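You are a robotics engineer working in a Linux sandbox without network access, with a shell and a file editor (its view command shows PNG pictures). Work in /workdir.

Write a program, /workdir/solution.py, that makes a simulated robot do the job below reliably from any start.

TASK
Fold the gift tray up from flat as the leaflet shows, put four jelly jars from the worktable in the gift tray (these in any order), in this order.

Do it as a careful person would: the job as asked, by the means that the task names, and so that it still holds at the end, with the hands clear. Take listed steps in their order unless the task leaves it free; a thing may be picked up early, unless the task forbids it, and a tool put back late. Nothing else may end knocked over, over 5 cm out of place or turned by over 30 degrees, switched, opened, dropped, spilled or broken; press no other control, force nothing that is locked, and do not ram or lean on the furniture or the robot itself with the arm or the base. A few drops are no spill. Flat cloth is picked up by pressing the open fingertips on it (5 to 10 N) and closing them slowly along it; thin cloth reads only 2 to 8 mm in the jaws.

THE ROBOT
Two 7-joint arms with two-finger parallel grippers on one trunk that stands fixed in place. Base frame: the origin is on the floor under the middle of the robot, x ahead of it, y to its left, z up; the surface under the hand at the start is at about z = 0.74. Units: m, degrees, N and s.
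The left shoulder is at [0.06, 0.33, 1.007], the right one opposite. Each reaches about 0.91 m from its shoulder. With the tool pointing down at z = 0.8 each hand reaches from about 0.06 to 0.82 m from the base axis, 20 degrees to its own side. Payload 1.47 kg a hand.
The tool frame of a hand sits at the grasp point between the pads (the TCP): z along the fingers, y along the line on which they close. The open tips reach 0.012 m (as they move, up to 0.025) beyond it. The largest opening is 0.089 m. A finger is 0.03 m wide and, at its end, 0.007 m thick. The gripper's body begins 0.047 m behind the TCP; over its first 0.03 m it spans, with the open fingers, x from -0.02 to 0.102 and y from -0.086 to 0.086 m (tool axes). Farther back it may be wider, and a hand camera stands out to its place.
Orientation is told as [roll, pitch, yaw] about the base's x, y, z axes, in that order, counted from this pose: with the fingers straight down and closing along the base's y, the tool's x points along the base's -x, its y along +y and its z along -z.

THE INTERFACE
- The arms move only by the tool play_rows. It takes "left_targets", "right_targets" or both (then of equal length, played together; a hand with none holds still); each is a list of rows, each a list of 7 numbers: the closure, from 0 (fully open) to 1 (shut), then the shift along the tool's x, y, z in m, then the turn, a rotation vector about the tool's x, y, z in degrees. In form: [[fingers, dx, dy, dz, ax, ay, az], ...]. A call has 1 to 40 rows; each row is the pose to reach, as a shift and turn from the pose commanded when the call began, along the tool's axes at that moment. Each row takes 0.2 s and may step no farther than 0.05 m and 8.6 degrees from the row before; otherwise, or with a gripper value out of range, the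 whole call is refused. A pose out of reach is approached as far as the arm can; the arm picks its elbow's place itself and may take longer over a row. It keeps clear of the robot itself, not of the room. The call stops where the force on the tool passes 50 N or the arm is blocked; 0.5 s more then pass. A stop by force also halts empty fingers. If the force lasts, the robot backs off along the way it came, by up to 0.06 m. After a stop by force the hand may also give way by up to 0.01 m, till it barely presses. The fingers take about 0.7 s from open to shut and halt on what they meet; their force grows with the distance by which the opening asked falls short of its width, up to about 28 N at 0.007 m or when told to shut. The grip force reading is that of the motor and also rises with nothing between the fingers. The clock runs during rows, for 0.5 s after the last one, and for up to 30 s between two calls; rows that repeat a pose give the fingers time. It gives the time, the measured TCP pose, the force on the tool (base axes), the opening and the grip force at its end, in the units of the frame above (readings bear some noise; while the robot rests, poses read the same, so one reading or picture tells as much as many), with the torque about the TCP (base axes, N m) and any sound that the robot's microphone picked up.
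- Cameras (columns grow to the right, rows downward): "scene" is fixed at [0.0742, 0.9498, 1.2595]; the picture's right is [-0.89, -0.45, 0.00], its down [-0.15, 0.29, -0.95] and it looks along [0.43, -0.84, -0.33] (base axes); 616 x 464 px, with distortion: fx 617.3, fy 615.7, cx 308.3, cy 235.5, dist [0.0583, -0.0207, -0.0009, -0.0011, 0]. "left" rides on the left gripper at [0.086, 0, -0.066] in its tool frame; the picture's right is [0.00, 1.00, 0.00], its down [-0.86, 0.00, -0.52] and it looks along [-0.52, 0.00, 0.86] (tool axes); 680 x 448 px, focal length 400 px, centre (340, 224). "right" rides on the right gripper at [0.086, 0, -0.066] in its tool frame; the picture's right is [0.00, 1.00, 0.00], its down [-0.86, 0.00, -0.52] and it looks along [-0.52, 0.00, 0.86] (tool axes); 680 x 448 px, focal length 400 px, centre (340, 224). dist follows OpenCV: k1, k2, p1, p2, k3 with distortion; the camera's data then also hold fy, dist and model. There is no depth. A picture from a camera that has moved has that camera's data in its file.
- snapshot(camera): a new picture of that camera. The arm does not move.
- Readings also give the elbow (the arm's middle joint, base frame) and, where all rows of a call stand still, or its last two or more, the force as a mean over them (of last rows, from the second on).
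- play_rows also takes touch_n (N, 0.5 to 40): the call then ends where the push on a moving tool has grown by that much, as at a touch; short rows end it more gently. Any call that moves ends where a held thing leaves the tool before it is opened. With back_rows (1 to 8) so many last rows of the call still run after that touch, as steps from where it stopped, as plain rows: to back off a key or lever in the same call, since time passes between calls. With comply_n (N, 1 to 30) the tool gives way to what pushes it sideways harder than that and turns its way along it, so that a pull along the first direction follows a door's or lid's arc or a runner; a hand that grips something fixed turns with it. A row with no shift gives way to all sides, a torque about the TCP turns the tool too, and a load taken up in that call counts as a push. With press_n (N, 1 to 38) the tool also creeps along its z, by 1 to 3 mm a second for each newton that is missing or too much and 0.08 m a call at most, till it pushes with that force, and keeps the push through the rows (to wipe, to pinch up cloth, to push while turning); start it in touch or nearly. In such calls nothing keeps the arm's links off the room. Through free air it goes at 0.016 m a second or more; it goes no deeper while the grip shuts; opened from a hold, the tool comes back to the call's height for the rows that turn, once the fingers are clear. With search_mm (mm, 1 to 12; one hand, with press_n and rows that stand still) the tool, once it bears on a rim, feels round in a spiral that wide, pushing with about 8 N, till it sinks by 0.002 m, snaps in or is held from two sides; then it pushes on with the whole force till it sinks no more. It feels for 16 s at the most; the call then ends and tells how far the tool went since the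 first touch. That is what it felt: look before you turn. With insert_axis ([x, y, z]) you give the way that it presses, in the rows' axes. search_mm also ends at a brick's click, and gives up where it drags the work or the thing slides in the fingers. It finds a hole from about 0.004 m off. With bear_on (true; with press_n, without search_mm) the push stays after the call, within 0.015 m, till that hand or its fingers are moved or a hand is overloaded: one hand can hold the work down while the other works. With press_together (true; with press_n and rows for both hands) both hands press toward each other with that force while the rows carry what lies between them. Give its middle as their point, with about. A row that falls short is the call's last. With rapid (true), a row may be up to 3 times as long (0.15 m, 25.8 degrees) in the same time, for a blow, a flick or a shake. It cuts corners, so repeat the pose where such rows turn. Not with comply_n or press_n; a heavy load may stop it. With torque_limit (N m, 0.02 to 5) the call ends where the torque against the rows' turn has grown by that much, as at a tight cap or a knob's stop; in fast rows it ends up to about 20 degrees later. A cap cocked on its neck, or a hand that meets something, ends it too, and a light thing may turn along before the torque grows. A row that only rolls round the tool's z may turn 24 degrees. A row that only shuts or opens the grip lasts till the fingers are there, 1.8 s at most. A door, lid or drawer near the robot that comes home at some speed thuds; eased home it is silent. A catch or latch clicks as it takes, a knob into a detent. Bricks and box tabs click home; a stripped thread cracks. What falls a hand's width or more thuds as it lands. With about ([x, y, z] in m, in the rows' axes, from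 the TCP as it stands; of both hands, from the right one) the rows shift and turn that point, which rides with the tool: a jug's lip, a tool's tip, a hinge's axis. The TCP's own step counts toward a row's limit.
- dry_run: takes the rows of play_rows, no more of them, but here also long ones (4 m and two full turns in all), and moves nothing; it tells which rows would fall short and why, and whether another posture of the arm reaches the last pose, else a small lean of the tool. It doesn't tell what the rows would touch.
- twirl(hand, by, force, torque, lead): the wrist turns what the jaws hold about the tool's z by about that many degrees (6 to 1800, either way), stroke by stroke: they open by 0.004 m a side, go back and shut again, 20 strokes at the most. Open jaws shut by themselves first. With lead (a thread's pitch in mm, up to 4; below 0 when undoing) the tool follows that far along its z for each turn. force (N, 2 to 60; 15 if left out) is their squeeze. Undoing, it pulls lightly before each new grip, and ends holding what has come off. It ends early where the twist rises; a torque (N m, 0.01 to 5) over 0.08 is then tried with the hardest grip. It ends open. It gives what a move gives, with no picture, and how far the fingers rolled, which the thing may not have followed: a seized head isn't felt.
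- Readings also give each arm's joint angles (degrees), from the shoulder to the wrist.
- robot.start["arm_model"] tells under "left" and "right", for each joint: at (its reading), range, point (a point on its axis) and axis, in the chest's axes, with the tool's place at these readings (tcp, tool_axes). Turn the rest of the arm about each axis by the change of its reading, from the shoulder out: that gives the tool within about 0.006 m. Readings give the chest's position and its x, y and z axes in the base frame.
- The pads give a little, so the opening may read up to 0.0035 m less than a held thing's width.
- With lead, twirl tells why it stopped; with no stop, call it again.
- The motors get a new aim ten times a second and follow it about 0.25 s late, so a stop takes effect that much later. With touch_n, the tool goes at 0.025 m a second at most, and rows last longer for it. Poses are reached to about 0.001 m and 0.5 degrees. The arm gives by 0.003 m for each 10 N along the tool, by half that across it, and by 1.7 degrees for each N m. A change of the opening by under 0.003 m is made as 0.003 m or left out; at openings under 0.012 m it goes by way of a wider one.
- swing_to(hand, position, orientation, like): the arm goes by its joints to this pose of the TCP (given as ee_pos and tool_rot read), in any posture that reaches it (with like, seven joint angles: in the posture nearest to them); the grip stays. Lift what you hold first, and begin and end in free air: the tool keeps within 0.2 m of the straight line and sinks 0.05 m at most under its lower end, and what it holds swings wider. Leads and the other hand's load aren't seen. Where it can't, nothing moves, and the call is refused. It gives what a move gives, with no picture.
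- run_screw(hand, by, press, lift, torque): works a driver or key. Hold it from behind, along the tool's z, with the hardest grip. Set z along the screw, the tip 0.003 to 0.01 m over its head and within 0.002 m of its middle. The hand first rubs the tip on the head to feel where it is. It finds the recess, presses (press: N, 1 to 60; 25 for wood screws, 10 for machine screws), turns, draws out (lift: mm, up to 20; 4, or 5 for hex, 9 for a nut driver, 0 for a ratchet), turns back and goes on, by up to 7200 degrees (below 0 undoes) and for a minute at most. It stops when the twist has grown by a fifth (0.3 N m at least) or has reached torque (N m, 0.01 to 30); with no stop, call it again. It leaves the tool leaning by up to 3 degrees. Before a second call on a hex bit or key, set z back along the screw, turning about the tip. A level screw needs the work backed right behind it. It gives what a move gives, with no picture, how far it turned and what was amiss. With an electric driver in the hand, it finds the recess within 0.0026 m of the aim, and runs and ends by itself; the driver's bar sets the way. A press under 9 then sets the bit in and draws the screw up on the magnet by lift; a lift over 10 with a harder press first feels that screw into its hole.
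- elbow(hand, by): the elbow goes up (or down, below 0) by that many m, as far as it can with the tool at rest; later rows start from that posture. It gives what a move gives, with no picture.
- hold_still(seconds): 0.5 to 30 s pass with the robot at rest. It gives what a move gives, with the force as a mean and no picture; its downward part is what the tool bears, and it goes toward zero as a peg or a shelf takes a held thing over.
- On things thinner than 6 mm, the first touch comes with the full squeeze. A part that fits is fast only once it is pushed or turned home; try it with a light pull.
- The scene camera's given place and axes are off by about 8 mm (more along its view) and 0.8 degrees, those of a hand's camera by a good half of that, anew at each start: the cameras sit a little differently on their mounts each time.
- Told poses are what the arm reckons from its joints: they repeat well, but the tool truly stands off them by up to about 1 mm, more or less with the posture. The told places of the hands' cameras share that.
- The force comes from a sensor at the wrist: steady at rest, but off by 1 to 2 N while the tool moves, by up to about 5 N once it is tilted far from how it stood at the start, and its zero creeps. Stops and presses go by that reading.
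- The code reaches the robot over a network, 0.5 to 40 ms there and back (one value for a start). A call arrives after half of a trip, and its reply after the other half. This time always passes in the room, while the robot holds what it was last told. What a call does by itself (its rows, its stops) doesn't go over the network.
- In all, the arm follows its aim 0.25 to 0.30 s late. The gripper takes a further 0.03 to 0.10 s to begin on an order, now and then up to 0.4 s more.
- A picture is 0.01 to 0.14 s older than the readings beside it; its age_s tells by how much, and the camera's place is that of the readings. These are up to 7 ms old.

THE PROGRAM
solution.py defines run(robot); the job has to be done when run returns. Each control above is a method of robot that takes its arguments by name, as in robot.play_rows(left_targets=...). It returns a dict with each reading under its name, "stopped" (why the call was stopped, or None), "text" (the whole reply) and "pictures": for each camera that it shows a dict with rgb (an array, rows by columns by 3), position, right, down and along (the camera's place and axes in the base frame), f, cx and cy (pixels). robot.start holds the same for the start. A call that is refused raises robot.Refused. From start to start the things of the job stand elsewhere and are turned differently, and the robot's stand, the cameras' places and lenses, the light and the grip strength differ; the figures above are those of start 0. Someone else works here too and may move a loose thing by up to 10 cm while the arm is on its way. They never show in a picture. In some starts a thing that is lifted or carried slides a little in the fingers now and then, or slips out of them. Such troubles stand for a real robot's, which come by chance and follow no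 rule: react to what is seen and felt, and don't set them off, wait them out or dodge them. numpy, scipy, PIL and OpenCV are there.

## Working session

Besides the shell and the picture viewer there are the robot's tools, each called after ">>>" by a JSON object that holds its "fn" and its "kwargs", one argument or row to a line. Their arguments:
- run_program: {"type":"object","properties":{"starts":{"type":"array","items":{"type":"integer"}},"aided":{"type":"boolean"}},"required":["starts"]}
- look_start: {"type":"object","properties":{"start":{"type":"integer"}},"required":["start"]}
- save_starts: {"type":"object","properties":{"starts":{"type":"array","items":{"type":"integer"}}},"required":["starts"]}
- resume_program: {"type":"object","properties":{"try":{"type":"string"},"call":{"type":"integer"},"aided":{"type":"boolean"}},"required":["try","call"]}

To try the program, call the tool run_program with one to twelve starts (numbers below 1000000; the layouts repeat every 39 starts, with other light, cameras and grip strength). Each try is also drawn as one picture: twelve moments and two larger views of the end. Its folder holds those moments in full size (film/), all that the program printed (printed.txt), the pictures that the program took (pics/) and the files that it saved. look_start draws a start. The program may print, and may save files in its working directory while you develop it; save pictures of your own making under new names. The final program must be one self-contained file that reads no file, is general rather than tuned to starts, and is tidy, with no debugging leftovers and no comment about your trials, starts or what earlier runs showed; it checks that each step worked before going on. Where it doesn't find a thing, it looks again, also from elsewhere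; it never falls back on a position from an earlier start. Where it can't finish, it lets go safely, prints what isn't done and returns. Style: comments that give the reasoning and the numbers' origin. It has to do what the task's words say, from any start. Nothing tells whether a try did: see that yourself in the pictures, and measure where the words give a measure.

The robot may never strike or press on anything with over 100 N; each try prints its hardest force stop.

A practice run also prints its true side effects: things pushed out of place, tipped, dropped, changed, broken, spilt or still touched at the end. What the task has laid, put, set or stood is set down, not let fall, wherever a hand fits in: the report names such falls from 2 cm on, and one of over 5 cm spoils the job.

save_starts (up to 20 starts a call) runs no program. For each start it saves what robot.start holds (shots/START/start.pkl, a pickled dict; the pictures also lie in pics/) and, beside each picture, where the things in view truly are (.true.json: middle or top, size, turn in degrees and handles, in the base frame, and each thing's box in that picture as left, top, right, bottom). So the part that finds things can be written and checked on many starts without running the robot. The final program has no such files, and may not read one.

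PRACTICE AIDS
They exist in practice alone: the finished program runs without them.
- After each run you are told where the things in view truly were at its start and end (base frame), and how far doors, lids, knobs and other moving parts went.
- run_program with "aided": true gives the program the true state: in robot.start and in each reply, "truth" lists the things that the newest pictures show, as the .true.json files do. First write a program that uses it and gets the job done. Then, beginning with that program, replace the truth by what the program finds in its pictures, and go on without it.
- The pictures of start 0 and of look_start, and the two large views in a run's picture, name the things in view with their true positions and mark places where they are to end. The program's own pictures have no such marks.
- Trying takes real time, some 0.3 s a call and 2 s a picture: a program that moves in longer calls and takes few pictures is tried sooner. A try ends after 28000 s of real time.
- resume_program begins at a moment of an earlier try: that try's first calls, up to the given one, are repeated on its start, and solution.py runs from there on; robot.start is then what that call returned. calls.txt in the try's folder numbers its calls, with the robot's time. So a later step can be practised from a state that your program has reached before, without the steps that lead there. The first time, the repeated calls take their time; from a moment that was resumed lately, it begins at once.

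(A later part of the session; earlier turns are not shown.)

```bash
cd /workdir; cat src/4_job.py
```

```text
# -------------------------------------------------------------------------- the job

# While it is folded, the tray's middle lies this far behind the table's edge: its weight
# is still on the table, and the ends' strips overhang by a finger's width.
SETBACK = 0.031
WORK_Y = 0.01           # between the shoulders, so that both hands reach both ends
FIRM_HOLD = 35          # keeps the tray in place under the 20 N that a long wall takes
LIGHT_HOLD = 18         # ears and ends take under 10 N, and this leaves room under the stop at 50 N
KEPT = 0.6              # a crease keeps about this share of a bend that is held for 20 s

GRIP_HEIGHT = 0.046     # of the TCP over a jar's foot: the fingers' links stay over the other lids
CARRY = 0.078           # how far a jar is lifted: 2 cm over the walls and the other lids
JAR_OPENING = 0.056     # 6 mm of room on each side of a jar
# The jars' places leave room for a finger on both sides. They lie a little toward the back
# and are filled from the back, as the hand leans in over the front wall.
SPOTS = [vec(x, y) for x in (0.032, -0.019) for y in (0.043, -0.043)]


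class Job:
    """The steps of the job, with what has been seen so far."""

    def __init__(self, robot):
        self.robot, self.arms, self.tray = robot, Arms(robot), Tray()
        self.mounts = {camera: np.zeros(6) for camera in ('scene', *SIDE)}
        self.facing = dict.fromkeys(SIDE, 0)    # each hand's yaw: 0, or half a turn to its side
        self.edge = None                        # the table's front edge: x at y = 0, and its turn
        self.holder = None                      # the hand that presses the base down
        self.seen_by = None                     # the hand that last measured the tray
        self.placed = []                        # the jars in the tray, in its frame

    # ---- looking

    def view(self, camera):
        picture = self.robot.snapshot(camera=camera)['pictures'][camera]
        return View(camera, picture, self.arms.boxes(), self.mounts[camera])

    def search(self):
        """Finds the tray roughly, with all three cameras."""
        self.tray.state = search_tray([self.view(camera) for camera in self.mounts], self.tray.state)

    def view_from(self, hand, yaw, height, along=0.0):
        """A picture from `height` over the tray, with the tray clear of the fingers' images."""
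        axes = upright(yaw)
        # The camera stands 86 mm out along the tool's x, and its picture begins right under it.
        pose = self.tray.tip(vec(0, along, height) + (0.2 * height - 0.02) * axes[:, 0], axes, OPEN)
        # An upright hand doesn't reach much beyond x = 0.6, and the other hand waits on its side.
        pose.place[0] = min(pose.place[0], 0.6)
        pose.place[1] = SIDE[hand] * max(SIDE[hand] * pose.place[1], -0.07)
        self.arms.rise(hand, 0.08)
        self.arms.travel(hand, pose)
        return self.view(hand)

    def look(self, hand, *scans):
        """Measures the tray. `scans` give the angles to try for hinges that have just moved."""
        along = 0.11 * SIDE[hand] if self.holder else 0.0
        for height in (0.19, 0.25, 0.21, 0.3):
            view = self.view_from(hand, self.facing[hand], height, along)
            state = measure_tray(view, self.tray.state, scans)
            share, count = agreement(view, state)
            if share > 0.6 and count > 80:
                self.tray.state, self.seen_by = state, hand
                return view
            if not self.holder:     # then it may have been moved
                self.search()
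        raise Unfinished('the tray is not to be made out')

    def calibrate(self, hand):
        """Finds how a hand's camera truly sits, from views of the blank from three sides."""
        for _ in range(3):
            # Turning the hand shows the camera's shift and tilt, moving it along shows its twist.
            views = [self.view_from(hand, SIDE[hand] * yaw, height, SIDE[hand] * along)
                     for yaw, height, along in ((180, 0.24, -0.07), (90, 0.22, 0.03), (0, 0.24, -0.07),
                                                (0, 0.16, 0.14), (90, 0.18, 0.14), (180, 0.16, 0.14))]
            mounts = {hand: np.zeros(6)}
            state = fit_edges(views, self.tray.state, POSE_SPREAD, mounts, reaches=(20, 12, 6, 3, 3))
            # The views agree to about 1 mm, the arm's own error, unless the blank was moved between them.
            if all(agreement(view, state, 4)[0] > 0.7 for view in views):
                self.mounts[hand], self.tray.state = mounts[hand], state
                return
            self.look(hand)
        raise Unfinished(f'the pictures of the {hand} camera do not agree')

    def measure_edge(self, views):
        for view in views:
            view.set_mount(self.mounts[view.camera])
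        self.edge = find_table_edge(views) or self.edge

    def behind_edge(self, point):
        """How far a point of the room lies behind the table's front edge."""
        return about(EZ, self.edge[1])[:, 0] @ (point - self.edge[0] * EX)

    # ---- bringing the tray and the hands into place

    def park(self, hand, yaw=None):
        """Takes a hand out to its side, and turns it there to yaw 0 or 180 if asked."""
        self.arms.rise(hand, 0.09)
        # Near the table's edge nothing stands in the camera's way; 0.36 until the edge is known.
        place = vec(self.edge[0] + 0.04 if self.edge else 0.36, WORK_Y + 0.3 * SIDE[hand], TABLE + 0.25)
        way = [Pose(place, upright(self.facing[hand]))]
        if yaw is not None and yaw * SIDE[hand] != self.facing[hand]:
            # The wrist has room to turn only to the hand's own side.
            self.facing[hand] = yaw * SIDE[hand]
            way += [Pose(axes=upright(90 * SIDE[hand])), Pose(axes=upright(self.facing[hand]))]
        self.arms.travel(hand, *way)
        self.arms.straighten(hand)

    def land(self, hand, x, y, opening):
        """Brings the fingertips to just over the card. False if something was in the way."""
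        axes = upright(self.facing[hand])
        self.arms.travel(hand, self.tray.tip(vec(x, y, 0.075), axes, opening))
        if self.arms.move(hand, self.tray.tip(vec(x, y, CARD + 0.002), axes, opening), touch_n=8):
            return True
        self.arms.rise(hand, 0.09)
        return False

    def drag(self, hand, setback):
        """Presses the open fingertips on the base, where they grip better than the table does, and draws it."""
        tray, (x0, turn) = self.tray, self.edge
        if not self.land(hand, 0.015, 0, OPEN):
            return
        self.arms.move(hand, *STILL, press_n=8)
        # First toward the edge, away from the jars and leaflets, and only then along it.
        track = [(tray.state['x'], tray.state['y'])]
        track += [(x0 + setback - y * np.tan(np.radians(turn)), y) for y in (tray.state['y'], WORK_Y)]
        # The fingertips are too close together to turn a tray that stands, but one that slides
        # follows them by a degree in 10 mm. So it is slid to and fro for as long as that takes.
        start = tray.state['turn']
        while (lengths := np.linalg.norm(np.diff(track, axis=0), axis=1)).sum() < 0.01 * abs(turn - start):
            track += [(track[2][0], WORK_Y + np.clip(0.005 * abs(turn - start), 0.015, 0.05)), track[2]]
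        way, height = [], self.arms.aim[hand].place[2]
        for (x, y), share in zip(track[1:], np.cumsum(lengths) / lengths.sum()):
            # It takes up only 55 to 100 % of the hand's turn, so the hand turns half as far again.
            tray.state.update(x=x, y=y, turn=start + 1.5 * (turn - start) * share)
            way.append(tray.tip(vec(0.015, 0, 0), upright(self.facing[hand]), OPEN))
            way[-1].place[2] = height
        tray.state['turn'] = start + 0.85 * (turn - start)
        self.arms.move(hand, *way, step=0.006, turn=2, press_n=8)
        self.arms.ease_off(hand)

    def slide(self, hand, setback, slack):
        """Brings the tray square to the table's edge, with its middle `setback` behind it.

        The tray lags a little behind the fingers, so this may take a few rounds.
        """
        for _ in range(8):
            self.look(hand)
            state = self.tray.state
            askew = END_EDGE * np.radians(abs(state['turn'] - self.edge[1]))
            if max(abs(self.behind_edge(self.tray.origin) - setback), askew, abs(state['y'] - WORK_Y) / 4) < slack:
                return
            if SIDE[hand] * state['y'] > -0.05:
                self.drag(hand, setback)
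            else:
                self.park(hand)
                self.drag(OTHER[hand], setback)
                self.park(OTHER[hand])
        raise Unfinished('the tray does not slide into place')

    def hold(self, hand, x, y, opening, force):
        """Presses the card down with one hand, which stays there. False if it couldn't land."""
        if not self.land(hand, x, y, opening):
            return False
        self.holder = hand
        self.arms.move(hand, *STILL, press_n=3)
        self.arms.move(hand, *STILL, press_n=force, bear_on=True)
        # The bent arm pushes sideways too; going along with that, at 2.5 N a mm, frees the grip on the table.
        give = self.arms.force(hand) * (1, 1, 0) / 2500
        self.arms.move(hand, shifted(self.arms.aim[hand], give), *STILL, press_n=force, bear_on=True)
        return True

    def let_go(self):
        if self.holder:
            hand, self.holder = self.holder, None
            self.arms.ease_off(hand)
            self.arms.rise(hand, 0.09)

    def at_edge(self, sy=0):
        """Whether the tray lies safely at the table's edge, with the strip of end `sy` well over it."""
        corner = self.tray.to_room(vec(-END_HALF_WIDTH, sy * END_EDGE, 0))
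        return (0.018 < self.behind_edge(self.tray.origin) < 0.048 and abs(self.tray.state['y'] - WORK_Y) < 0.04
                and abs(self.tray.state['turn'] - self.edge[1]) < 6 and (not sy or self.behind_edge(corner) < -0.02))

    def secure(self, worker, yaw, force, overhang=0, spot=0.003, opening=0.0):
        """Has the other hand hold the tray down at the table's edge, and the worker look at it.

        The holder presses with `force` at X = `spot`, on its own half of the tray.
        `overhang` names an end whose strip has to be over the edge.
        """
        holder = OTHER[worker]
        spot = vec(spot, 0.062 * SIDE[holder], 0)
        if self.holder != holder or self.arms.force(holder)[2] < force / 2:     # a force stop ends the press
            self.let_go()
        if self.holder is None or self.facing[worker] != yaw * SIDE[worker]:
            self.park(worker, yaw)
        for _ in range(4):
            if self.holder is None:
                if self.facing[holder] == 0:
                    self.park(holder, 180)
                self.slide(holder, SETBACK, 0.005)
                if not self.hold(holder, *spot[:2], opening, force):
                    continue
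            if self.seen_by != worker:
                self.look(worker)
            astray = self.tray.from_room(self.arms.pose(holder)[0]) - spot
            if self.at_edge(overhang) and np.hypot(*astray[:2]) < 0.015:
                return
            self.let_go()
            self.park(worker)
        raise Unfinished('the tray does not stay in place')

    def approach(self, hand, pose, beside):
        """Comes down from over the walls at `beside` (tray axes) from the pose, and moves in."""
        beside = shifted(pose, self.tray.axes @ beside)
        self.arms.travel(hand, shifted(beside, 0.08 * EZ))
        return self.arms.move(hand, beside, touch_n=10) and self.arms.move(hand, pose)

    # ---- folding

    def prepare(self):
        """Finds the blank, draws it toward the table's edge and calibrates both hand cameras."""
        self.search()
        for hand in SIDE:
            self.park(hand, 180)
        hand = 'left' if self.tray.state['y'] > -0.03 else 'right'
        views = []
        for height in (0.24, 0.3, 0.36):
            if self.edge is None:
                views.append(self.view_from(hand, self.facing[hand], height))
                self.measure_edge(views)
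        if self.edge is None:
            raise Unfinished("the table's edge is not to be seen")
        self.slide(hand, SETBACK + 0.02, 0.015)
        for hand in (hand, OTHER[hand]):
            self.calibrate(hand)
            self.park(hand)
        # The blank now hides the edge in the middle, but the waiting hands see it on both sides.
        self.measure_edge(views + [self.view(hand) for hand in SIDE])

    def crease_back_wall(self):
        """Starts the back wall's crease, as no finger gets under that wall on the table.

        The left hand pins the wall and the right lifts the rest of the blank by its front edge.
        """
        wall = 'wall', BACK
        for lift in (62, 72, 80):
            self.secure('right', 180, 25, spot=0.092, opening=OPEN)

            def path(angle):
                return self.tray.under_flap(vec(WALL_HINGE, -0.085, 0), -EX, WALL_HINGE + WALL_EDGE,
                                            angle, 35 - 0.3 * angle, upright(180))

            if self.approach('right', path(-3), -0.015 * EX):
                self.arms.move('right', *sweep(path, -3, lift, 4), step=0.02)
                self.arms.wait(10)
                self.arms.move('right', *sweep(path, lift, 25, 4), step=0.02)
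                self.arms.travel('right', shifted(path(25), -0.02 * EX), shifted(path(25), vec(-0.03, 0, 0.04)))
            self.let_go()
            self.park('right')
            self.tray.state[wall] = 0.4 * lift
            self.look('left', {wall: range(0, 60, 2)})
            if self.tray.state[wall] > 20:      # its edge is then 18 mm up: room for a fingertip
                return
        raise Unfinished('the back wall takes no crease')

    def fold_wall(self, sx):
        """Bends a long wall over the base with the right hand, till it stays upright."""
        wall, tray, arms = ('wall', sx), self.tray, self.arms
        yaw = 180 if sx == FRONT else 0         # keeps the camera on the inner side, off the table
        hinge = vec(sx * WALL_HINGE, -0.06, 0)

        def path(angle):
            lean = max(0, 40 - 0.4 * angle) if sx == FRONT else 0
            return tray.under_flap(hinge, sx * EX, WALL_EDGE - WALL_HINGE, angle, lean, upright(yaw))

        def felt():
            """The wall's angle, from where the finger's corner is: the arm gives under the load."""
            place, axes = arms.pose('right')
            corner = place + axes @ vec(-HALF_FINGER * np.sign(upright(yaw)[0, 0] * sx), 0, tip_length(0))
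            out, _, up = (tray.from_room(corner) - hinge - CARD / 2 * EZ) * (sx, 1, 1)
            return np.degrees(np.arctan2(up, out) + np.arcsin(CARD / 2 / np.hypot(up, out)))

        bend = 91 / KEPT
        # The first bend is the stiffest and shifts the tray, so it is measured again before the rest.
        for fresh in [True] + 5 * [False]:
            self.secure('right', yaw, FIRM_HOLD)
            start, asked = tray.state[wall] - (10 if sx == FRONT else 4), 135
            if self.approach('right', path(start), sx * 0.015 * EX):
                arms.move('right', *sweep(path, start, asked))
                if not fresh:
                    # From about 138 degrees the ears drag on the end panels; 35 N is well under a force stop.
                    while bend - felt() > 0.7 and asked < 185 and np.linalg.norm(arms.force('right')) < 35:
                        asked += min(10, 1.3 * (bend - felt()))
                        arms.move('right', path(asked))
                    arms.wait(25)
                arms.move('right', *sweep(path, asked, 50 if fresh else 75))
            # From above, a low wall can look like a steep one; but it is never lower than it was.
            self.look('right', {wall: np.arange(start, 130, 2)}, {('ear', sx, -1): range(-70, 10, 3)})
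            tray.state['ear', sx, 1] = tray.state['ear', sx, -1]    # out of sight, but bent alike
            # Folding the ears takes about 4 degrees off again, and the ends need 84.
            if tray.state[wall] > 88.5:
                return
            if not fresh:
                bend = min(168, bend + (91 - tray.state[wall]) / KEPT)
        raise Unfinished('a long wall does not stay up')

    def fold_ear(self, hand, sx):
        """Turns an ear in, far past square, till it stays across the tray's end."""
        ear, sy = ('ear', sx, SIDE[hand]), SIDE[hand]

        def path(angle):
            return self.tray.behind_ear(sx, sy, angle)

        bend = 90 / KEPT
        for _ in range(4):
            self.secure(hand, 0, LIGHT_HOLD)
            start = self.tray.state[ear] - 15
            if self.approach(hand, path(start), np.zeros(3)):
                self.arms.move(hand, *sweep(path, start, bend, 8))
                self.arms.wait(20)
                self.arms.move(hand, *sweep(path, bend, 75, 8))
            self.look(hand, {('wall', sx): range(70, 110, 2)}, {ear: range(-70, 130, 3)})
            if self.tray.state[ear] > 80:       # the outer wall pushes it the rest of the way
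                return
            bend = min(168, bend + 10)
        raise Unfinished('an ear does not stay in')

    def raise_end(self, hand):
        """Stands an end's outer wall up and bends its top inward, so that both stay half folded."""
        sy, tray, arms = SIDE[hand], self.tray, self.arms
        # The pad's middle passes 23 mm in front of the table's edge: 8 mm of room beside it.
        x_start = -self.behind_edge(tray.to_room(vec(0, sy * END_EDGE, 0))) - HALF_FINGER - 0.008

        def path(angle):
            return tray.under_end(sy, x_start, angle)

        if self.approach(hand, path(-3), sy * 0.015 * EY):
            arms.move(hand, *sweep(path, -3, 92, 4), *sweep(path, 92, 180, 4))
            arms.wait(15)
            arms.move(hand, *sweep(path, 180, 92), shifted(path(92), tray.axes @ vec(0, sy * 0.05, 0.02)))
        arms.rise(hand, 0.13)

    def roll_end(self, hand):
        """Rolls a half-folded end over the ears and pinches it shut between the jaws."""
        sy, tray, arms = SIDE[hand], self.tray, self.arms
        # The jaws come in from outside round the slanting strip, and the inner pad bears down on it ...
        arms.travel(hand, tray.pad(INNER, sy, 0, 0.165, 0.13, 45, 0.055), tray.pad(INNER, sy, 0, 0.165, 0.088, 45, 0.055))
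        way = [tray.pad(INNER, sy, 0, out, z, 45, 0.055)
               for out, z in ((0.125, 0.088), (0.1, 0.089), (0.086, 0.084), (0.075, 0.074))]
        arms.move(hand, *way, step=0.008, turn=4)
        # ... then the outer pad keeps the outer wall upright while the hand stands up, sinks and shuts.
        # The tabs scrape over the base; low down, the jaws have the leverage for that.
        for out, z, lean, opening in ((0.114, 0.036, 34, 0.051), (0.114, 0.036, 22, 0.047),
                                      (0.114, 0.036, 10, 0.043), (0.114, 0.034, 0, 0.04),
                                      (0.113, 0.024, 0, 0.036), (0.112, 0.012, 0, 0.032),
                                      (0.111, 0.008, 0, 0.022), (0.1105, 0.008, 0, 0.015),
                                      (0.11, 0.008, 0, 0.009)):
            if not arms.move(hand, tray.pad(OUTER, sy, 0, out, z, lean, opening), step=0.008, turn=4):
                break
        else:
            arms.move(hand, Pose(opening=0.0), *STILL * 4)
        pinched = abs(arms.opening(hand) - 3 * CARD) < 0.003    # outer wall, ear and inner wall
        arms.move(hand, Pose(opening=arms.opening(hand) + 0.018), Pose())
        arms.rise(hand, 0.1)
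        return pinched

    def press_tabs(self, hand):
        """Presses on a rolled end's top, over the inner wall, which sends its tabs into the slots."""
        sy, arms = SIDE[hand], self.arms
        arms.travel(hand, self.tray.tip(vec(0, sy * 0.101, 0.085), upright(0)))
        arms.move(hand, self.tray.tip(vec(0, sy * 0.101, 0.061), upright(0)), touch_n=8)
        for force in (15, 24):      # more than that slides off the narrow top
            arms.move(hand, *STILL, *STILL, press_n=force)
            if 'click' in str(arms.readings.get('heard')):
                break
        arms.ease_off(hand)

    def fold_end(self, hand):
        """Closes one end of the tray, going on each time from the state that it is seen in."""
        sy = SIDE[hand]
        outer, top, inner = ((name, sy) for name in END_PANELS)
        closed = {hinge: FOLDED[hinge] for hinge in (outer, top, inner)}
        for _ in range(7):
            flat, pinched = self.tray.state[outer] < 25, False
            self.secure(hand, 0, LIGHT_HOLD, overhang=sy if flat else 0)
            if flat:
                self.raise_end(hand)
            elif pinched := self.roll_end(hand):
                self.press_tabs(hand)
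                self.tray.state.update(closed)
            self.look(hand, {outer: range(0, 96, 3)}, {top: range(0, 91, 15), inner: range(-15, 110, 3)})
            if pinched and self.tray.state[outer] > 80:     # unlocked, it springs back to about 55
                self.tray.state.update(closed)
                return
        raise Unfinished(f'the {hand} end does not close')

    def fold_walls(self):
        self.crease_back_wall()
        for sx in (FRONT, BACK):
            self.fold_wall(sx)

    def fold_ears(self):
        for hand in ('right', 'left'):
            for sx in (BACK, FRONT):
                self.fold_ear(hand, sx)

    def fold_ends(self):
        for hand in ('left', 'right'):
            self.fold_end(hand)

    def slide_back(self):
        """Slides the tray back, till all of it stands 4 cm from the table's edge."""
        self.let_go()
        for hand in SIDE:
            self.park(hand, 180)
        self.slide('left', WALL_HINGE + 0.04, 0.012)
```

```bash
cd /workdir; cat src/5_jars.py; cat src/dbg.py 2>/dev/null; cat src/vt.py
```

```text
    # ---- filling

    def in_tray(self, jar):
        x, y, _ = np.abs(self.tray.from_room(vec(*jar, TABLE)))
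        return x < WALL_HINGE and y < END_HINGE

    def survey(self):
        """The jars that stand on the table and are still needed, the nearest first."""
        self.park('right')
        self.arms.rise('left', 0.12)
        # The hand stays short of the leaflets, and leans so that its camera looks 17 degrees ahead.
        for ahead, ys in ((0.2, (0.15, 0.03, -0.09)), (0.12, (-0.11, 0.0, 0.17, 0.28)), (0.22, (0.26, 0.1, -0.05))):
            views = []
            for y in ys:
                self.arms.travel('left', Pose(vec(self.edge[0] + ahead, y, TABLE + 0.25), leaning(0, 48), OPEN))
                views.append(self.view('left'))
            jars = [jar for jar in find_lids(views, TABLE + JAR_HEIGHT) if not self.in_tray(jar)]
            if jars:
                return sorted(jars[:len(SPOTS) - len(self.placed)], key=lambda jar: jar[0])
        raise Unfinished('no other upright jar is to be seen')

    def spot_tray(self, hand):
        """Measures the folded tray from where the hand is. Gives the view, or None if it has moved off."""
        view, before = self.view(hand), {**self.tray.state, **FOLDED}
        state = fit_edges([view], before, POSE_SPREAD, reaches=(20, 10, 5))
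        share, count = agreement(view, state, 5)
        if share < 0.7 or count < 40:
            self.search()
            # The search is good to about 1 cm; if it finds the tray where it was, that stands.
            if any(abs(self.tray.state[key] - before[key]) > 0.7 * POSE_SPREAD[key] for key in POSE_SPREAD):
                return None
            state = before
        self.tray.state = state
        return view

    def count_jars(self, hand):
        """Looks into the tray from above, and notes where jars stand in it."""
        self.arms.rise(hand, 0.12)
        for height in (0.2, 0.24, 0.18, 0.28):
            self.arms.travel(hand, Pose(self.tray.to_room(vec(-0.04, 0, height)), leaning(0, 28), OPEN))
            if view := self.spot_tray(hand):
                self.placed = [self.tray.from_room(vec(*jar, TABLE))[:2]
                               for jar in find_lids([view], TABLE + CARD + JAR_HEIGHT) if self.in_tray(jar)]
                return
        raise Unfinished('the tray is not to be made out')

    def has_jar(self, hand):
        """The pads give by up to 3.5 mm, so a jar reads 0.039 to 0.043, or 0.035 by its lid."""
        return self.arms.aim[hand].opening == 0 and 0.033 < self.arms.opening(hand) < 0.047

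    def pick(self, hand, jar, heading, lean):
        """Takes a jar and lifts it over the tray's walls. False if it is gone or has slipped out."""
        arms = self.arms
        # From here the camera sees the lid from straight above, clear of the fingers.
        over = vec(*(jar - 0.03 * vec(*cos_sin(heading))), TABLE + GRIP_HEIGHT + 0.09)
        arms.travel(hand, Pose(over, leaning(heading, lean), JAR_OPENING))
        seen = [lid for lid in find_lids([self.view(hand)], TABLE + JAR_HEIGHT) if np.linalg.norm(lid - jar) < 0.015]
        if seen:
            place = vec(*seen[0], TABLE + GRIP_HEIGHT)
            if arms.travel(hand, Pose(place + 0.045 * EZ)) and arms.move(hand, Pose(place), touch_n=6):
                arms.move(hand, Pose(opening=0.0), Pose())
            if self.has_jar(hand):
                arms.move(hand, Pose(place + CARRY * EZ), Pose(), step=0.02)
        return self.has_jar(hand)

    def lower(self, hand):
        """Lowers a jar till it touches. True if it then stands on the table or the tray's base."""
        arms = self.arms
        arms.move(hand, Pose(vec(*arms.aim[hand].place[:2], TABLE + GRIP_HEIGHT - 0.006)), touch_n=5)
        # It may have slid down in the fingers a little; a wall or another jar is 53 mm higher.
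        return arms.pose(hand)[0][2] < TABLE + GRIP_HEIGHT + 0.028

    def release(self, hand):
        self.arms.move(hand, Pose(opening=JAR_OPENING), Pose())
        self.arms.rise(hand, 0.12)

    def set_in(self, hand, lean):
        """Stands the jar on the free spot, after a look whether the tray is still there."""
        arms, tray = self.arms, self.tray
        # The first spot that is free; failing that, the one farthest from the jars that are in.
        spot = max(SPOTS, key=lambda spot: min([0.046] + [np.linalg.norm(spot - jar) for jar in self.placed]))

        def over():
            return Pose(tray.to_room(vec(*spot, GRIP_HEIGHT + CARRY)), leaning(tray.state['turn'], lean))

        for _ in range(5):
            arms.travel(hand, over())
            if not self.has_jar(hand):
                return
            if self.spot_tray(hand):
                arms.travel(hand, over())
                if self.lower(hand) or not self.has_jar(hand):
                    return
                arms.move(hand, over())
        raise Unfinished('a jar finds no place in the tray')

    def fill(self):
        """Stands the jars in the tray one by one, and counts them after each."""
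        hand, loose = 'left', []
        self.count_jars(hand)
        for _ in range(16):
            if len(self.placed) >= len(SPOTS):
                return
            if not loose:
                hand, loose = 'left', self.survey()
            jar, before = loose.pop(0), len(self.placed)
            idle, (hand, heading, lean) = hand, plan_grasp(jar, loose)
            if idle != hand:
                self.park(idle)
            carried = self.pick(hand, jar, heading, lean)
            if carried:
                self.set_in(hand, lean)
            self.release(hand)
            if carried:
                self.count_jars(hand)
            if len(self.placed) <= before:      # it was moved or has slipped out, so look afresh
                loose = []
        raise Unfinished('a jar can not be brought into the tray')

    def withdraw(self):
        """Sets down what is held, lets go of the tray and takes both hands clear."""
        self.let_go()
        for hand in SIDE:
            if self.has_jar(hand):
                self.lower(hand)
                self.release(hand)
        for hand in SIDE:
            self.park(hand)


def run(robot):
    job = Job(robot)
    steps = {'bring the blank to the edge': job.prepare,
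             'fold the long walls up': job.fold_walls,
             'fold the ears in': job.fold_ears,
             'roll the ends over and lock them': job.fold_ends,
             'slide the tray back': job.slide_back,
             'put the jars in': job.fill}
    try:
        for name in list(steps):
            steps[name]()
            del steps[name]
    except (Unfinished, robot.Refused) as trouble:
        print(f'Stopped: {trouble}. Not done: {"; ".join(steps)}. Jars in the tray: {len(job.placed)} of 4.')
    job.withdraw()

# ======================= development overlay (never in the final file) =======================
import pickle, time, traceback
np.set_printoptions(precision=4, suppress=True, linewidth=200)
LOG=[]
def _log(*a): LOG.append(' '.join(map(str,a)))
TRUTH={}; THINGS=[]; LOOKS=[]; STAGE=['']; NCALL=[0]; RAW=[]
def _truth_state():
    if 'gift tray' not in TRUTH: return None
    g=TRUTH['gift tray']; st=dict(x=g['centre'][0],y=g['centre'][1],turn=(g['yaw']+180)%180-90)
    for n,t in TRUTH.items():
        if 'now' in t and n.startswith('gift tray'): st[t['key']]=t['now']
    return st
class Spy:
    def __init__(s,r): s.r=r; s.start=r.start; s.Refused=r.Refused; s.note(r.start); s.t=0
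    def note(s,rep):
        t=rep.get('truth'); s.t=rep.get('t',getattr(s,'t',0))
        if t:
            t=t['things'] if isinstance(t,dict) else t; THINGS[:]=t
            for x in sorted(t,key=lambda x:x['name']!='gift tray'):
                if 'now' in x and x['name'].startswith('gift tray') and 'gift tray' in TRUTH:
                    g=TRUTH['gift tray']; w=x['name'].split()[2:]; c=about(EZ,-((g['yaw']+180)%180-90))@(vec(*x['pivot'])-vec(*g['centre'])); sx,sy=int(np.sign(c[0])),int(np.sign(c[1]))
                    x['key']=TRUTH[x['name']]['key'] if x['name'] in TRUTH else ('ear',sx,sy) if w[-1]=='ear' else ('top',sy) if w[-1]=='top' else (w[1],sy) if len(w)==3 else ('wall',sx)
                TRUTH[x['name']]=x
    def __getattr__(s,n):
        def f(**k):
            rep=getattr(s.r,n)(**k); NCALL[0]+=1; s.note(rep)
            odd=[key for key in rep if key.startswith(('left hand','right hand'))]
            h=k.get('hand') or ('left' if 'left_targets' in k else 'right')
            if n!='snapshot': RAW.append((NCALL[0],STAGE[0],n,h,{a:b for a,b in k.items() if 'targets' not in a},{a:b for a,b in rep.items() if a not in('pictures','truth')}))
            if odd or rep.get('stopped') and not ('touch_n' in k and STAGE[0]=='lower'): _log('  !',NCALL[0],STAGE[0],h[0],odd and odd[0][:90],(rep.get('stopped') or '')[8:70],rep.get(h+'_ft_force'))
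            if rep.get('heard'): _log('  heard',NCALL[0],rep['heard'])
            return rep
        return f
def _short(k): return k[0][0]+''.join('-+'[v>0] for v in k[1:])
def _tell(job):
    st=job.tray.state; tr=_truth_state() or {}
    e='(%+.0f %+.0f %+.1f)'%tuple((st[k]-tr[k])*m for k,m in (('x',1000),('y',1000),('turn',1))) if tr else ''
    sb=job.behind_edge(job.tray.origin)*1000 if job.edge else 0
    return 'sb%.0f y%.0f t%.1f%s '%(sb,st['y']*1000,st['turn'],e)+' '.join('%s%.0f'%(_short(k),st[k])+('/%.0f'%tr[k] if k in tr and abs(tr[k]-st[k])>2 else '') for k in HINGES if abs(st[k])>1.5 or abs(tr.get(k,0))>2)
_agree=agreement; AG=[None]
def agreement(*a): AG[0]=_agree(*a); return AG[0]
def _wrap(name,loud):
    old=getattr(Job,name)
    def new(self,*a,**k):
        before=STAGE[0]
        if loud: STAGE[0]=name
        n0=NCALL[0]
        try: r=old(self,*a,**k)
        finally: STAGE[0]=before
        if name=='look': _log('   . %d %s %.2f/%d'%(NCALL[0],a[0][0],*AG[0]),_tell(self))
        elif name=='measure_edge': _log('edge',np.round(self.edge,4) if self.edge else None)
        elif name=='calibrate': _log('cal',a[0],np.round(self.mounts[a[0]]*1000,1),_tell(self))
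        elif name=='survey': _log(name,n0,np.round(np.array(r),3).tolist())
        elif name=='count_jars': _log(name,n0,np.round(np.array(self.placed),3).tolist())
        elif name=='spot_tray': _log('   . spot %d %.2f/%d'%(NCALL[0],*AG[0]),_tell(self)[:32])
        elif loud>1: _log('%s%s %d-%d t=%.0f ->%s'%(name,[x for x in a if isinstance(x,(str,int))],n0,NCALL[0],self.robot.t,r),_tell(self) if loud>2 else 'o%.4f'%self.arms.opening(a[0]))
        return r
    setattr(Job,name,new)
for _n,_l in dict(look=0,measure_edge=0,calibrate=1,slide=1,secure=1,approach=1,land=1,park=1,prepare=3,crease_back_wall=3,fold_wall=3,fold_ear=3,raise_end=2,roll_end=2,press_tabs=2,fold_end=3,survey=1,count_jars=1,spot_tray=0,pick=2,set_in=2,lower=1).items(): _wrap(_n,_l)
_view=Job.view
def _v(self,camera):
    pic=self.robot.snapshot(camera=camera)['pictures'][camera]
    LOOKS.append(dict(call=NCALL[0],tag=STAGE[0],cam=camera,pic={**pic,'rgb':cv2.imencode('.png',pic['rgb'])[1]},truth=_truth_state(),things=list(THINGS),boxes=self.arms.boxes(),mount=self.mounts[camera].copy(),state=dict(self.tray.state),edge=self.edge,
        job=dict(facing=dict(self.facing),holder=self.holder,mounts=dict(self.mounts),aim={h:tuple(p) for h,p in self.arms.aim.items()})))
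    return View(camera,pic,self.arms.boxes(),self.mounts[camera])
Job.view=_v
_run=run
def _save(): open('log.txt','w').write('\n'.join(LOG)+'\n'); pickle.dump(LOOKS,open('looks.pkl','wb')); pickle.dump(RAW,open('raw.pkl','wb'))
def run(robot):
    try: _run(Spy(robot))
    except Exception: traceback.print_exc(file=__import__('sys').stdout)
    finally:
        _save(); print('END',NCALL[0],'calls; odd:',[l[4:22] for l in LOG if l.startswith('  !')][:8])
import pickle,json,time
exec(open('/workdir/src/1_geo.py').read()+open('/workdir/src/2_see.py').read())
np.set_printoptions(precision=4,suppress=True,linewidth=200)
def from_rpy(r): return Rotation.from_euler('xyz',r,degrees=True).as_matrix()@upright(0)
def boxes(last): return [b for h in SIDE for b in hand_boxes(np.array(last[h+'_ee_pos']),from_rpy(last[h+'_tool_rot']),last[h+'_opening'])]
def truth_state(tr):
    g=tr['gift tray']; st=dict({k:0.0 for k in HINGES},x=g['centre'][0],y=g['centre'][1],turn=(g['yaw']+180)%180-90)
    for n,t in tr.items():
        if 'now' not in t: continue
        w=n.split()[2:]; c=about(EZ,-st['turn'])@(vec(*t['pivot'])-vec(st['x'],st['y'],0)); sx,sy=int(np.sign(c[0])),int(np.sign(c[1]))
        st[('ear',sx,sy) if w[-1]=='ear' else ('top',sy) if w[-1]=='top' else (w[1],sy) if len(w)==3 else ('wall',sx)]=t['now']
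    return st
def draw(view,rgb,st):
    im=rgb[...,::-1].copy(); F=panel_frames(st); m=match_edges(view,F,2); uv=view.project(edge_samples(F)[0][m.index])[0]
    for s,p in zip(m.strength,uv): cv2.circle(im,tuple(np.round(p*8).astype(int)),8,(0,255,0) if s>CLEAR_STEP else (255,100,0),-1,cv2.LINE_AA,3)
    return im
def grid(ims,cols,out,scale=1):
    ims=[cv2.resize(i,(int(680*scale),int(448*scale)),interpolation=cv2.INTER_AREA) for i in ims]; ims+=[ims[0]*0]*(-len(ims)%cols)
    cv2.imwrite(out,np.vstack([np.hstack(ims[i:i+cols]) for i in range(0,len(ims),cols)]))
def things(s,c):
    t=json.load(open(f'/workdir/shots/{s}/pics/000_{c}.true.json')); return t['things'] if isinstance(t,dict) else t
def load(run):
    import glob
    L=pickle.load(open(glob.glob(f'/workdir/runs/{run}*/looks.pkl')[0],'rb'))
    for l in L: l['pic']['rgb']=cv2.imdecode(l['pic']['rgb'],1)
    return L
def mkview(l,mount=None): return View(l['cam'],l['pic'],l['boxes'],l['mount'] if mount is None else mount)
```

```bash
cd /workdir; for s in 19 2 5; do echo == $s; cat runs/036_start$s/log.txt; done; for s in 36 4 1; do echo == $s; cat runs/036_start$s/log.txt | cut -c1-200; done
```

```text
== 19
edge [ 0.3743 -0.5144]
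== 2
edge [ 0.3691 -0.4405]
   . 9 l 0.61/185 sb175 y43 t-15.9(-2 -1 +0.1) 
== 5
edge [ 0.4177 -0.4051]
   . 16 l 0.60/189 sb158 y68 t23.8(-2 -5 -0.2) 
== 36
edge [ 0.3756 -0.4637]
   . 10 l 0.62/166 sb222 y197 t-14.6(+4 +2 -0.6) 
   . 19 l 0.72/197 sb52 y37 t-0.9(+2 -1 -0.9) 
cal left [ 2.4  0.4 -2.2 -1.5 -3.5 -4. ] sb51 y38 t-0.5(+0 +0 -0.5) 
cal right [-2.8  5.3  3.9  7.8  3.4 -6.6] sb51 y39 t-0.4(+1 +1 -0.4) 
edge [ 0.3741 -0.1947]
prepare[] 0-48 t=85 ->None sb52 y39 t-0.4(+1 +1 -0.4) 
   . 52 l 0.99/299 sb53 y38 t-0.4(+1 +0 -0.4) 
   . 60 l 0.99/294 sb33 y13 t0.2(+1 -1 +0.2) 
   . 67 r 0.99/193 sb34 y13 t0.5(-0 +0 +0.5) 
   . 80 l 0.92/278 sb34 y17 t-1.5(+1 -1 +0.5) w+25
crease_back_wall[] 48-80 t=147 ->None sb34 y17 t-1.5(+1 -1 +0.5) w+25
   . 83 l 0.77/236 sb33 y19 t-2.0(-0 +1 +0.0) w+25
   . 91 l 0.91/270 sb34 y13 t-0.7(+1 -0 +0.3) w+26
   . 98 r 0.96/162 sb33 y13 t-0.4(-1 +1 +0.6) w+27
   . 106 r 0.91/150 sb40 y12 t1.3(+1 +0 +0.3) w-12/60 e--3/0 w+27
   . 118 r 0.97/187 sb41 y12 t1.4(+1 +0 -0.6) w-95 e---38 e-+3/-39 w+25
fold_wall[-1] 80-118 t=243 ->None sb41 y12 t1.4(+1 +0 -0.6) w-95 e---38 e-+-38 w+25
   . 128 r 0.96/330 sb42 y12 t1.1(+2 +0 -0.9) w-94 e---38 e-+-38 w+12/64
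  ! 130 approach r [] in row 3 (right hand): the force on the tool changed by as muc [-0.2, -0.4, 0.6]
   . 133 r 0.93/315 sb42 y12 t1.1(+2 +0 -0.9) w-94 e---38 e-+-38 w+11/64 e+-3/0
  ! 135 approach r [] in row 2 (right hand): the force on the tool changed by as muc [-0.3, -0.1, 0.4]
   . 138 r 0.97/329 sb42 y12 t1.1(+2 -0 -0.9) w-93 e---38 e-+-38 w+10/64 e+-3/0 e++3/-0
  ! 140 approach r [] in row 2 (right hand): the force on the tool changed by as muc [0.0, -0.1, 0.2]
   . 143 r 0.98/330 sb42 y12 t1.1(+2 +1 -0.9) w-94 e---38 e-+-38 w+10/64 e+-3/0 e++3/-0
  ! 145 approach r [] in row 2 (right hand): the force on the tool changed by as muc [0.0, 0.1, 0.6]
   . 148 r 0.95/325 sb42 y12 t1.1(+2 +1 -0.9) w-94 e---38 e-+-38 w+11/64 e+-3/0 e++3/-0
  ! 150 approach r [] in row 2 (right hand): the force on the tool changed by as muc [-0.5, -0.1, 0.0]
   . 153 r 0.94/319 sb42 y12 t1.1(+2 +1 -0.9) w-94 e---38 e-+-38 w+10/64 e+-3/0 e++3/-0
== 4
edge [0.4249 0.2582]
   . 9 l 0.67/192 sb142 y-35 t-27.4(+1 -7 -0.4) 
   . 18 l 0.70/201 sb54 y9 t-4.0(+3 -5 -0.0) 
   . 26 l 0.73/214 sb52 y13 t-1.8(+3 -4 +0.2) 
cal left [-4.1  5.  -1.7  2.2 -0.8  5.9] sb47 y19 t-2.1(-2 +2 -0.1) 
cal right [-1.2  3.3  6.8  6.6  6.8 -3. ] sb48 y19 t-1.8(-1 +2 +0.2) 
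edge [ 0.4215 -0.0178]
prepare[] 0-55 t=97 ->None sb51 y19 t-1.8(-1 +2 +0.2) 
   . 58 l 0.85/248 sb51 y18 t-2.1(-2 +1 -0.1) 
   . 66 l 0.97/278 sb34 y13 t0.4(-1 +1 +0.4) 
   . 73 r 0.99/190 sb35 y12 t0.9(-1 +1 -0.1) 
   . 86 l 0.72/212 sb33 y17 t-1.5(-2 -0 +0.5) w+26
crease_back_wall[] 55-86 t=156 ->None sb33 y17 t-1.5(-2 -0 +0.5) w+26
   . 89 l 0.69/203 sb33 y18 t-2.4(-3 +1 -0.4) w+24/27
   . 97 l 0.72/210 sb32 y13 t-1.0(-3 +1 -1.0) w+25
   . 104 r 0.98/164 sb33 y12 t0.3(-3 +1 +0.3) w+26
   . 112 r 0.99/199 sb44 y12 t3.7(-0 +1 -0.3) w-54 w+25
   . 124 r 0.99/192 sb44 y12 t4.0(-1 +1 -0.0) w-94 e---37 e-+0/-37 w+24/27
fold_wall[-1] 86-124 t=252 ->None sb44 y12 t4.0(-1 +1 -0.0) w-94 e---37 e-+-37 w+24/27
   . 134 r 0.97/333 sb45 y12 t3.3(+0 +1 -0.7) w-93 e---36 e-+-37 w+13/64
  ! 136 approach r [] in row 3 (right hand): the force on the tool changed by as muc [0.0, 0.1, -0.3]
   . 139 r 0.98/334 sb45 y11 t3.3(+0 +0 -0.7) w-93 e---36 e-+-37 w+12/64
  ! 141 approach r [] in row 2 (right hand): the force on the tool changed by as muc [0.0, -0.2, -0.4]
   . 144 r 0.98/335 sb45 y11 t3.3(+1 +0 -0.7) w-93 e---36 e-+-37 w+12/64 e+-2
  ! 146 approach r [] in row 3 (right hand): the force on the tool changed by as muc [-0.2, 0.0, -0.3]
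   . 149 r 0.98/332 sb45 y11 t3.3(+0 +0 -0.7) w-93 e---36 e-+-37 w+11/64 e+-2 e++2/-0
  ! 151 approach r [] in row 2 (right hand): the force on the tool changed by as muc [0.0, 0.1, -0.5]
   . 154 r 0.98/334 sb45 y11 t3.3(+0 +0 -0.7) w-93 e---36 e-+-37 w+11/64 e+-2 e++2/-0
  ! 156 approach r [] in row 3 (right hand): the force on the tool changed by as muc [-0.2, 0.0, -0.2]
   . 159 r 0.97/333 sb45 y11 t3.4(+0 +0 -0.6) w-93 e---36 e-+-37 w+12/64 e+-2 e++2/-0
== 1
edge [ 0.3239 -0.2585]
   . 10 r 0.97/290 sb170 y-34 t-16.0(+2 +3 -0.0) 
   . 18 r 0.80/225 sb59 y5 t-0.2(-0 +4 -1.2) 
cal right [ 1.1  1.9  1.9  3.6  9.1 -1.2] sb59 y1 t0.6(-0 -0 -0.4) 
cal left [-0.8 -3.   0.5 -2.7  3.4 -0.4] sb59 y1 t0.6(-0 +0 -0.4) 
edge [ 0.3224 -0.1905]
prepare[] 0-48 t=77 ->None sb61 y1 t0.6(-0 +0 -0.4) 
   . 51 l 0.98/288 sb61 y1 t0.7(+0 +0 -0.3) 
   . 59 l 0.96/282 sb32 y7 t0.2(-0 -0 +0.2) 
   . 66 r 0.96/187 sb32 y6 t0.4(-1 -1 +0.4) 
   . 79 l 0.81/239 sb32 y9 t-0.0(-1 -1 -0.0) w+24/27
crease_back_wall[] 48-79 t=139 ->None sb32 y9 t-0.0(-1 -1 -0.0) w+24/27
   . 83 l 0.70/212 sb31 y10 t-0.6(-2 +0 -0.6) w+24/27
   . 90 r 0.90/153 sb31 y9 t0.4(-3 -1 +0.4) w+25/27
   . 98 r 0.93/152 sb40 y9 t2.7(+1 -0 -0.3) w-58 w+24/27
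   . 110 r 0.98/189 sb40 y9 t3.0(-0 -0 +0.0) w-95 e---37 e-+1/-38 w+23/27
fold_wall[-1] 79-110 t=223 ->None sb40 y9 t3.0(-0 -0 +0.0) w-95 e---37 e-+-37 w+23/27
   . 120 r 0.95/331 sb42 y8 t2.5(+1 -1 -0.5) w-93 e---37 e-+-37 w+12/64
  ! 122 approach r [] in row 2 (right hand): the force on the tool changed by as muc [-0.1, -0.4, 0.3]
   . 125 r 0.93/320 sb42 y8 t2.5(+1 -1 -0.5) w-94 e---38 e-+-37 w+12/64 e+-2/0
  ! 127 approach r [] in row 2 (right hand): the force on the tool changed by as muc [-0.1, -0.2, 0.2]
   . 130 r 0.96/333 sb42 y8 t2.5(+1 -1 -0.5) w-93 e---37 e-+-37 w+11/64 e+-3/0 e++2/-0
  ! 132 approach r [] in row 2 (right hand): the force on the tool changed by as muc [0.1, -0.5, 0.4]
   . 135 r 0.95/332 sb42 y8 t2.5(+1 -1 -0.5) w-93 e---37 e-+-37 w+12/64 e+-3/0 e++3/-0
  ! 137 approach r [] in row 2 (right hand): the force on the tool changed by as muc [0.0, -0.2, 0.4]
   . 140 r 0.94/324 sb42 y8 t2.5(+1 -1 -0.5) w-94 e---37 e-+-37 w+12/64 e+-3/0 e++3/-0
  ! 142 approach r [] in row 3 (right hand): the force on the tool changed by as muc [0.0, -0.5, 0.0]
   . 145 r 0.95/330 sb41 y8 t2.5(+0 -1 -0.5) w-94 e---37 e-+-37 w+10/64 e+-3/0 e++3/-0
```

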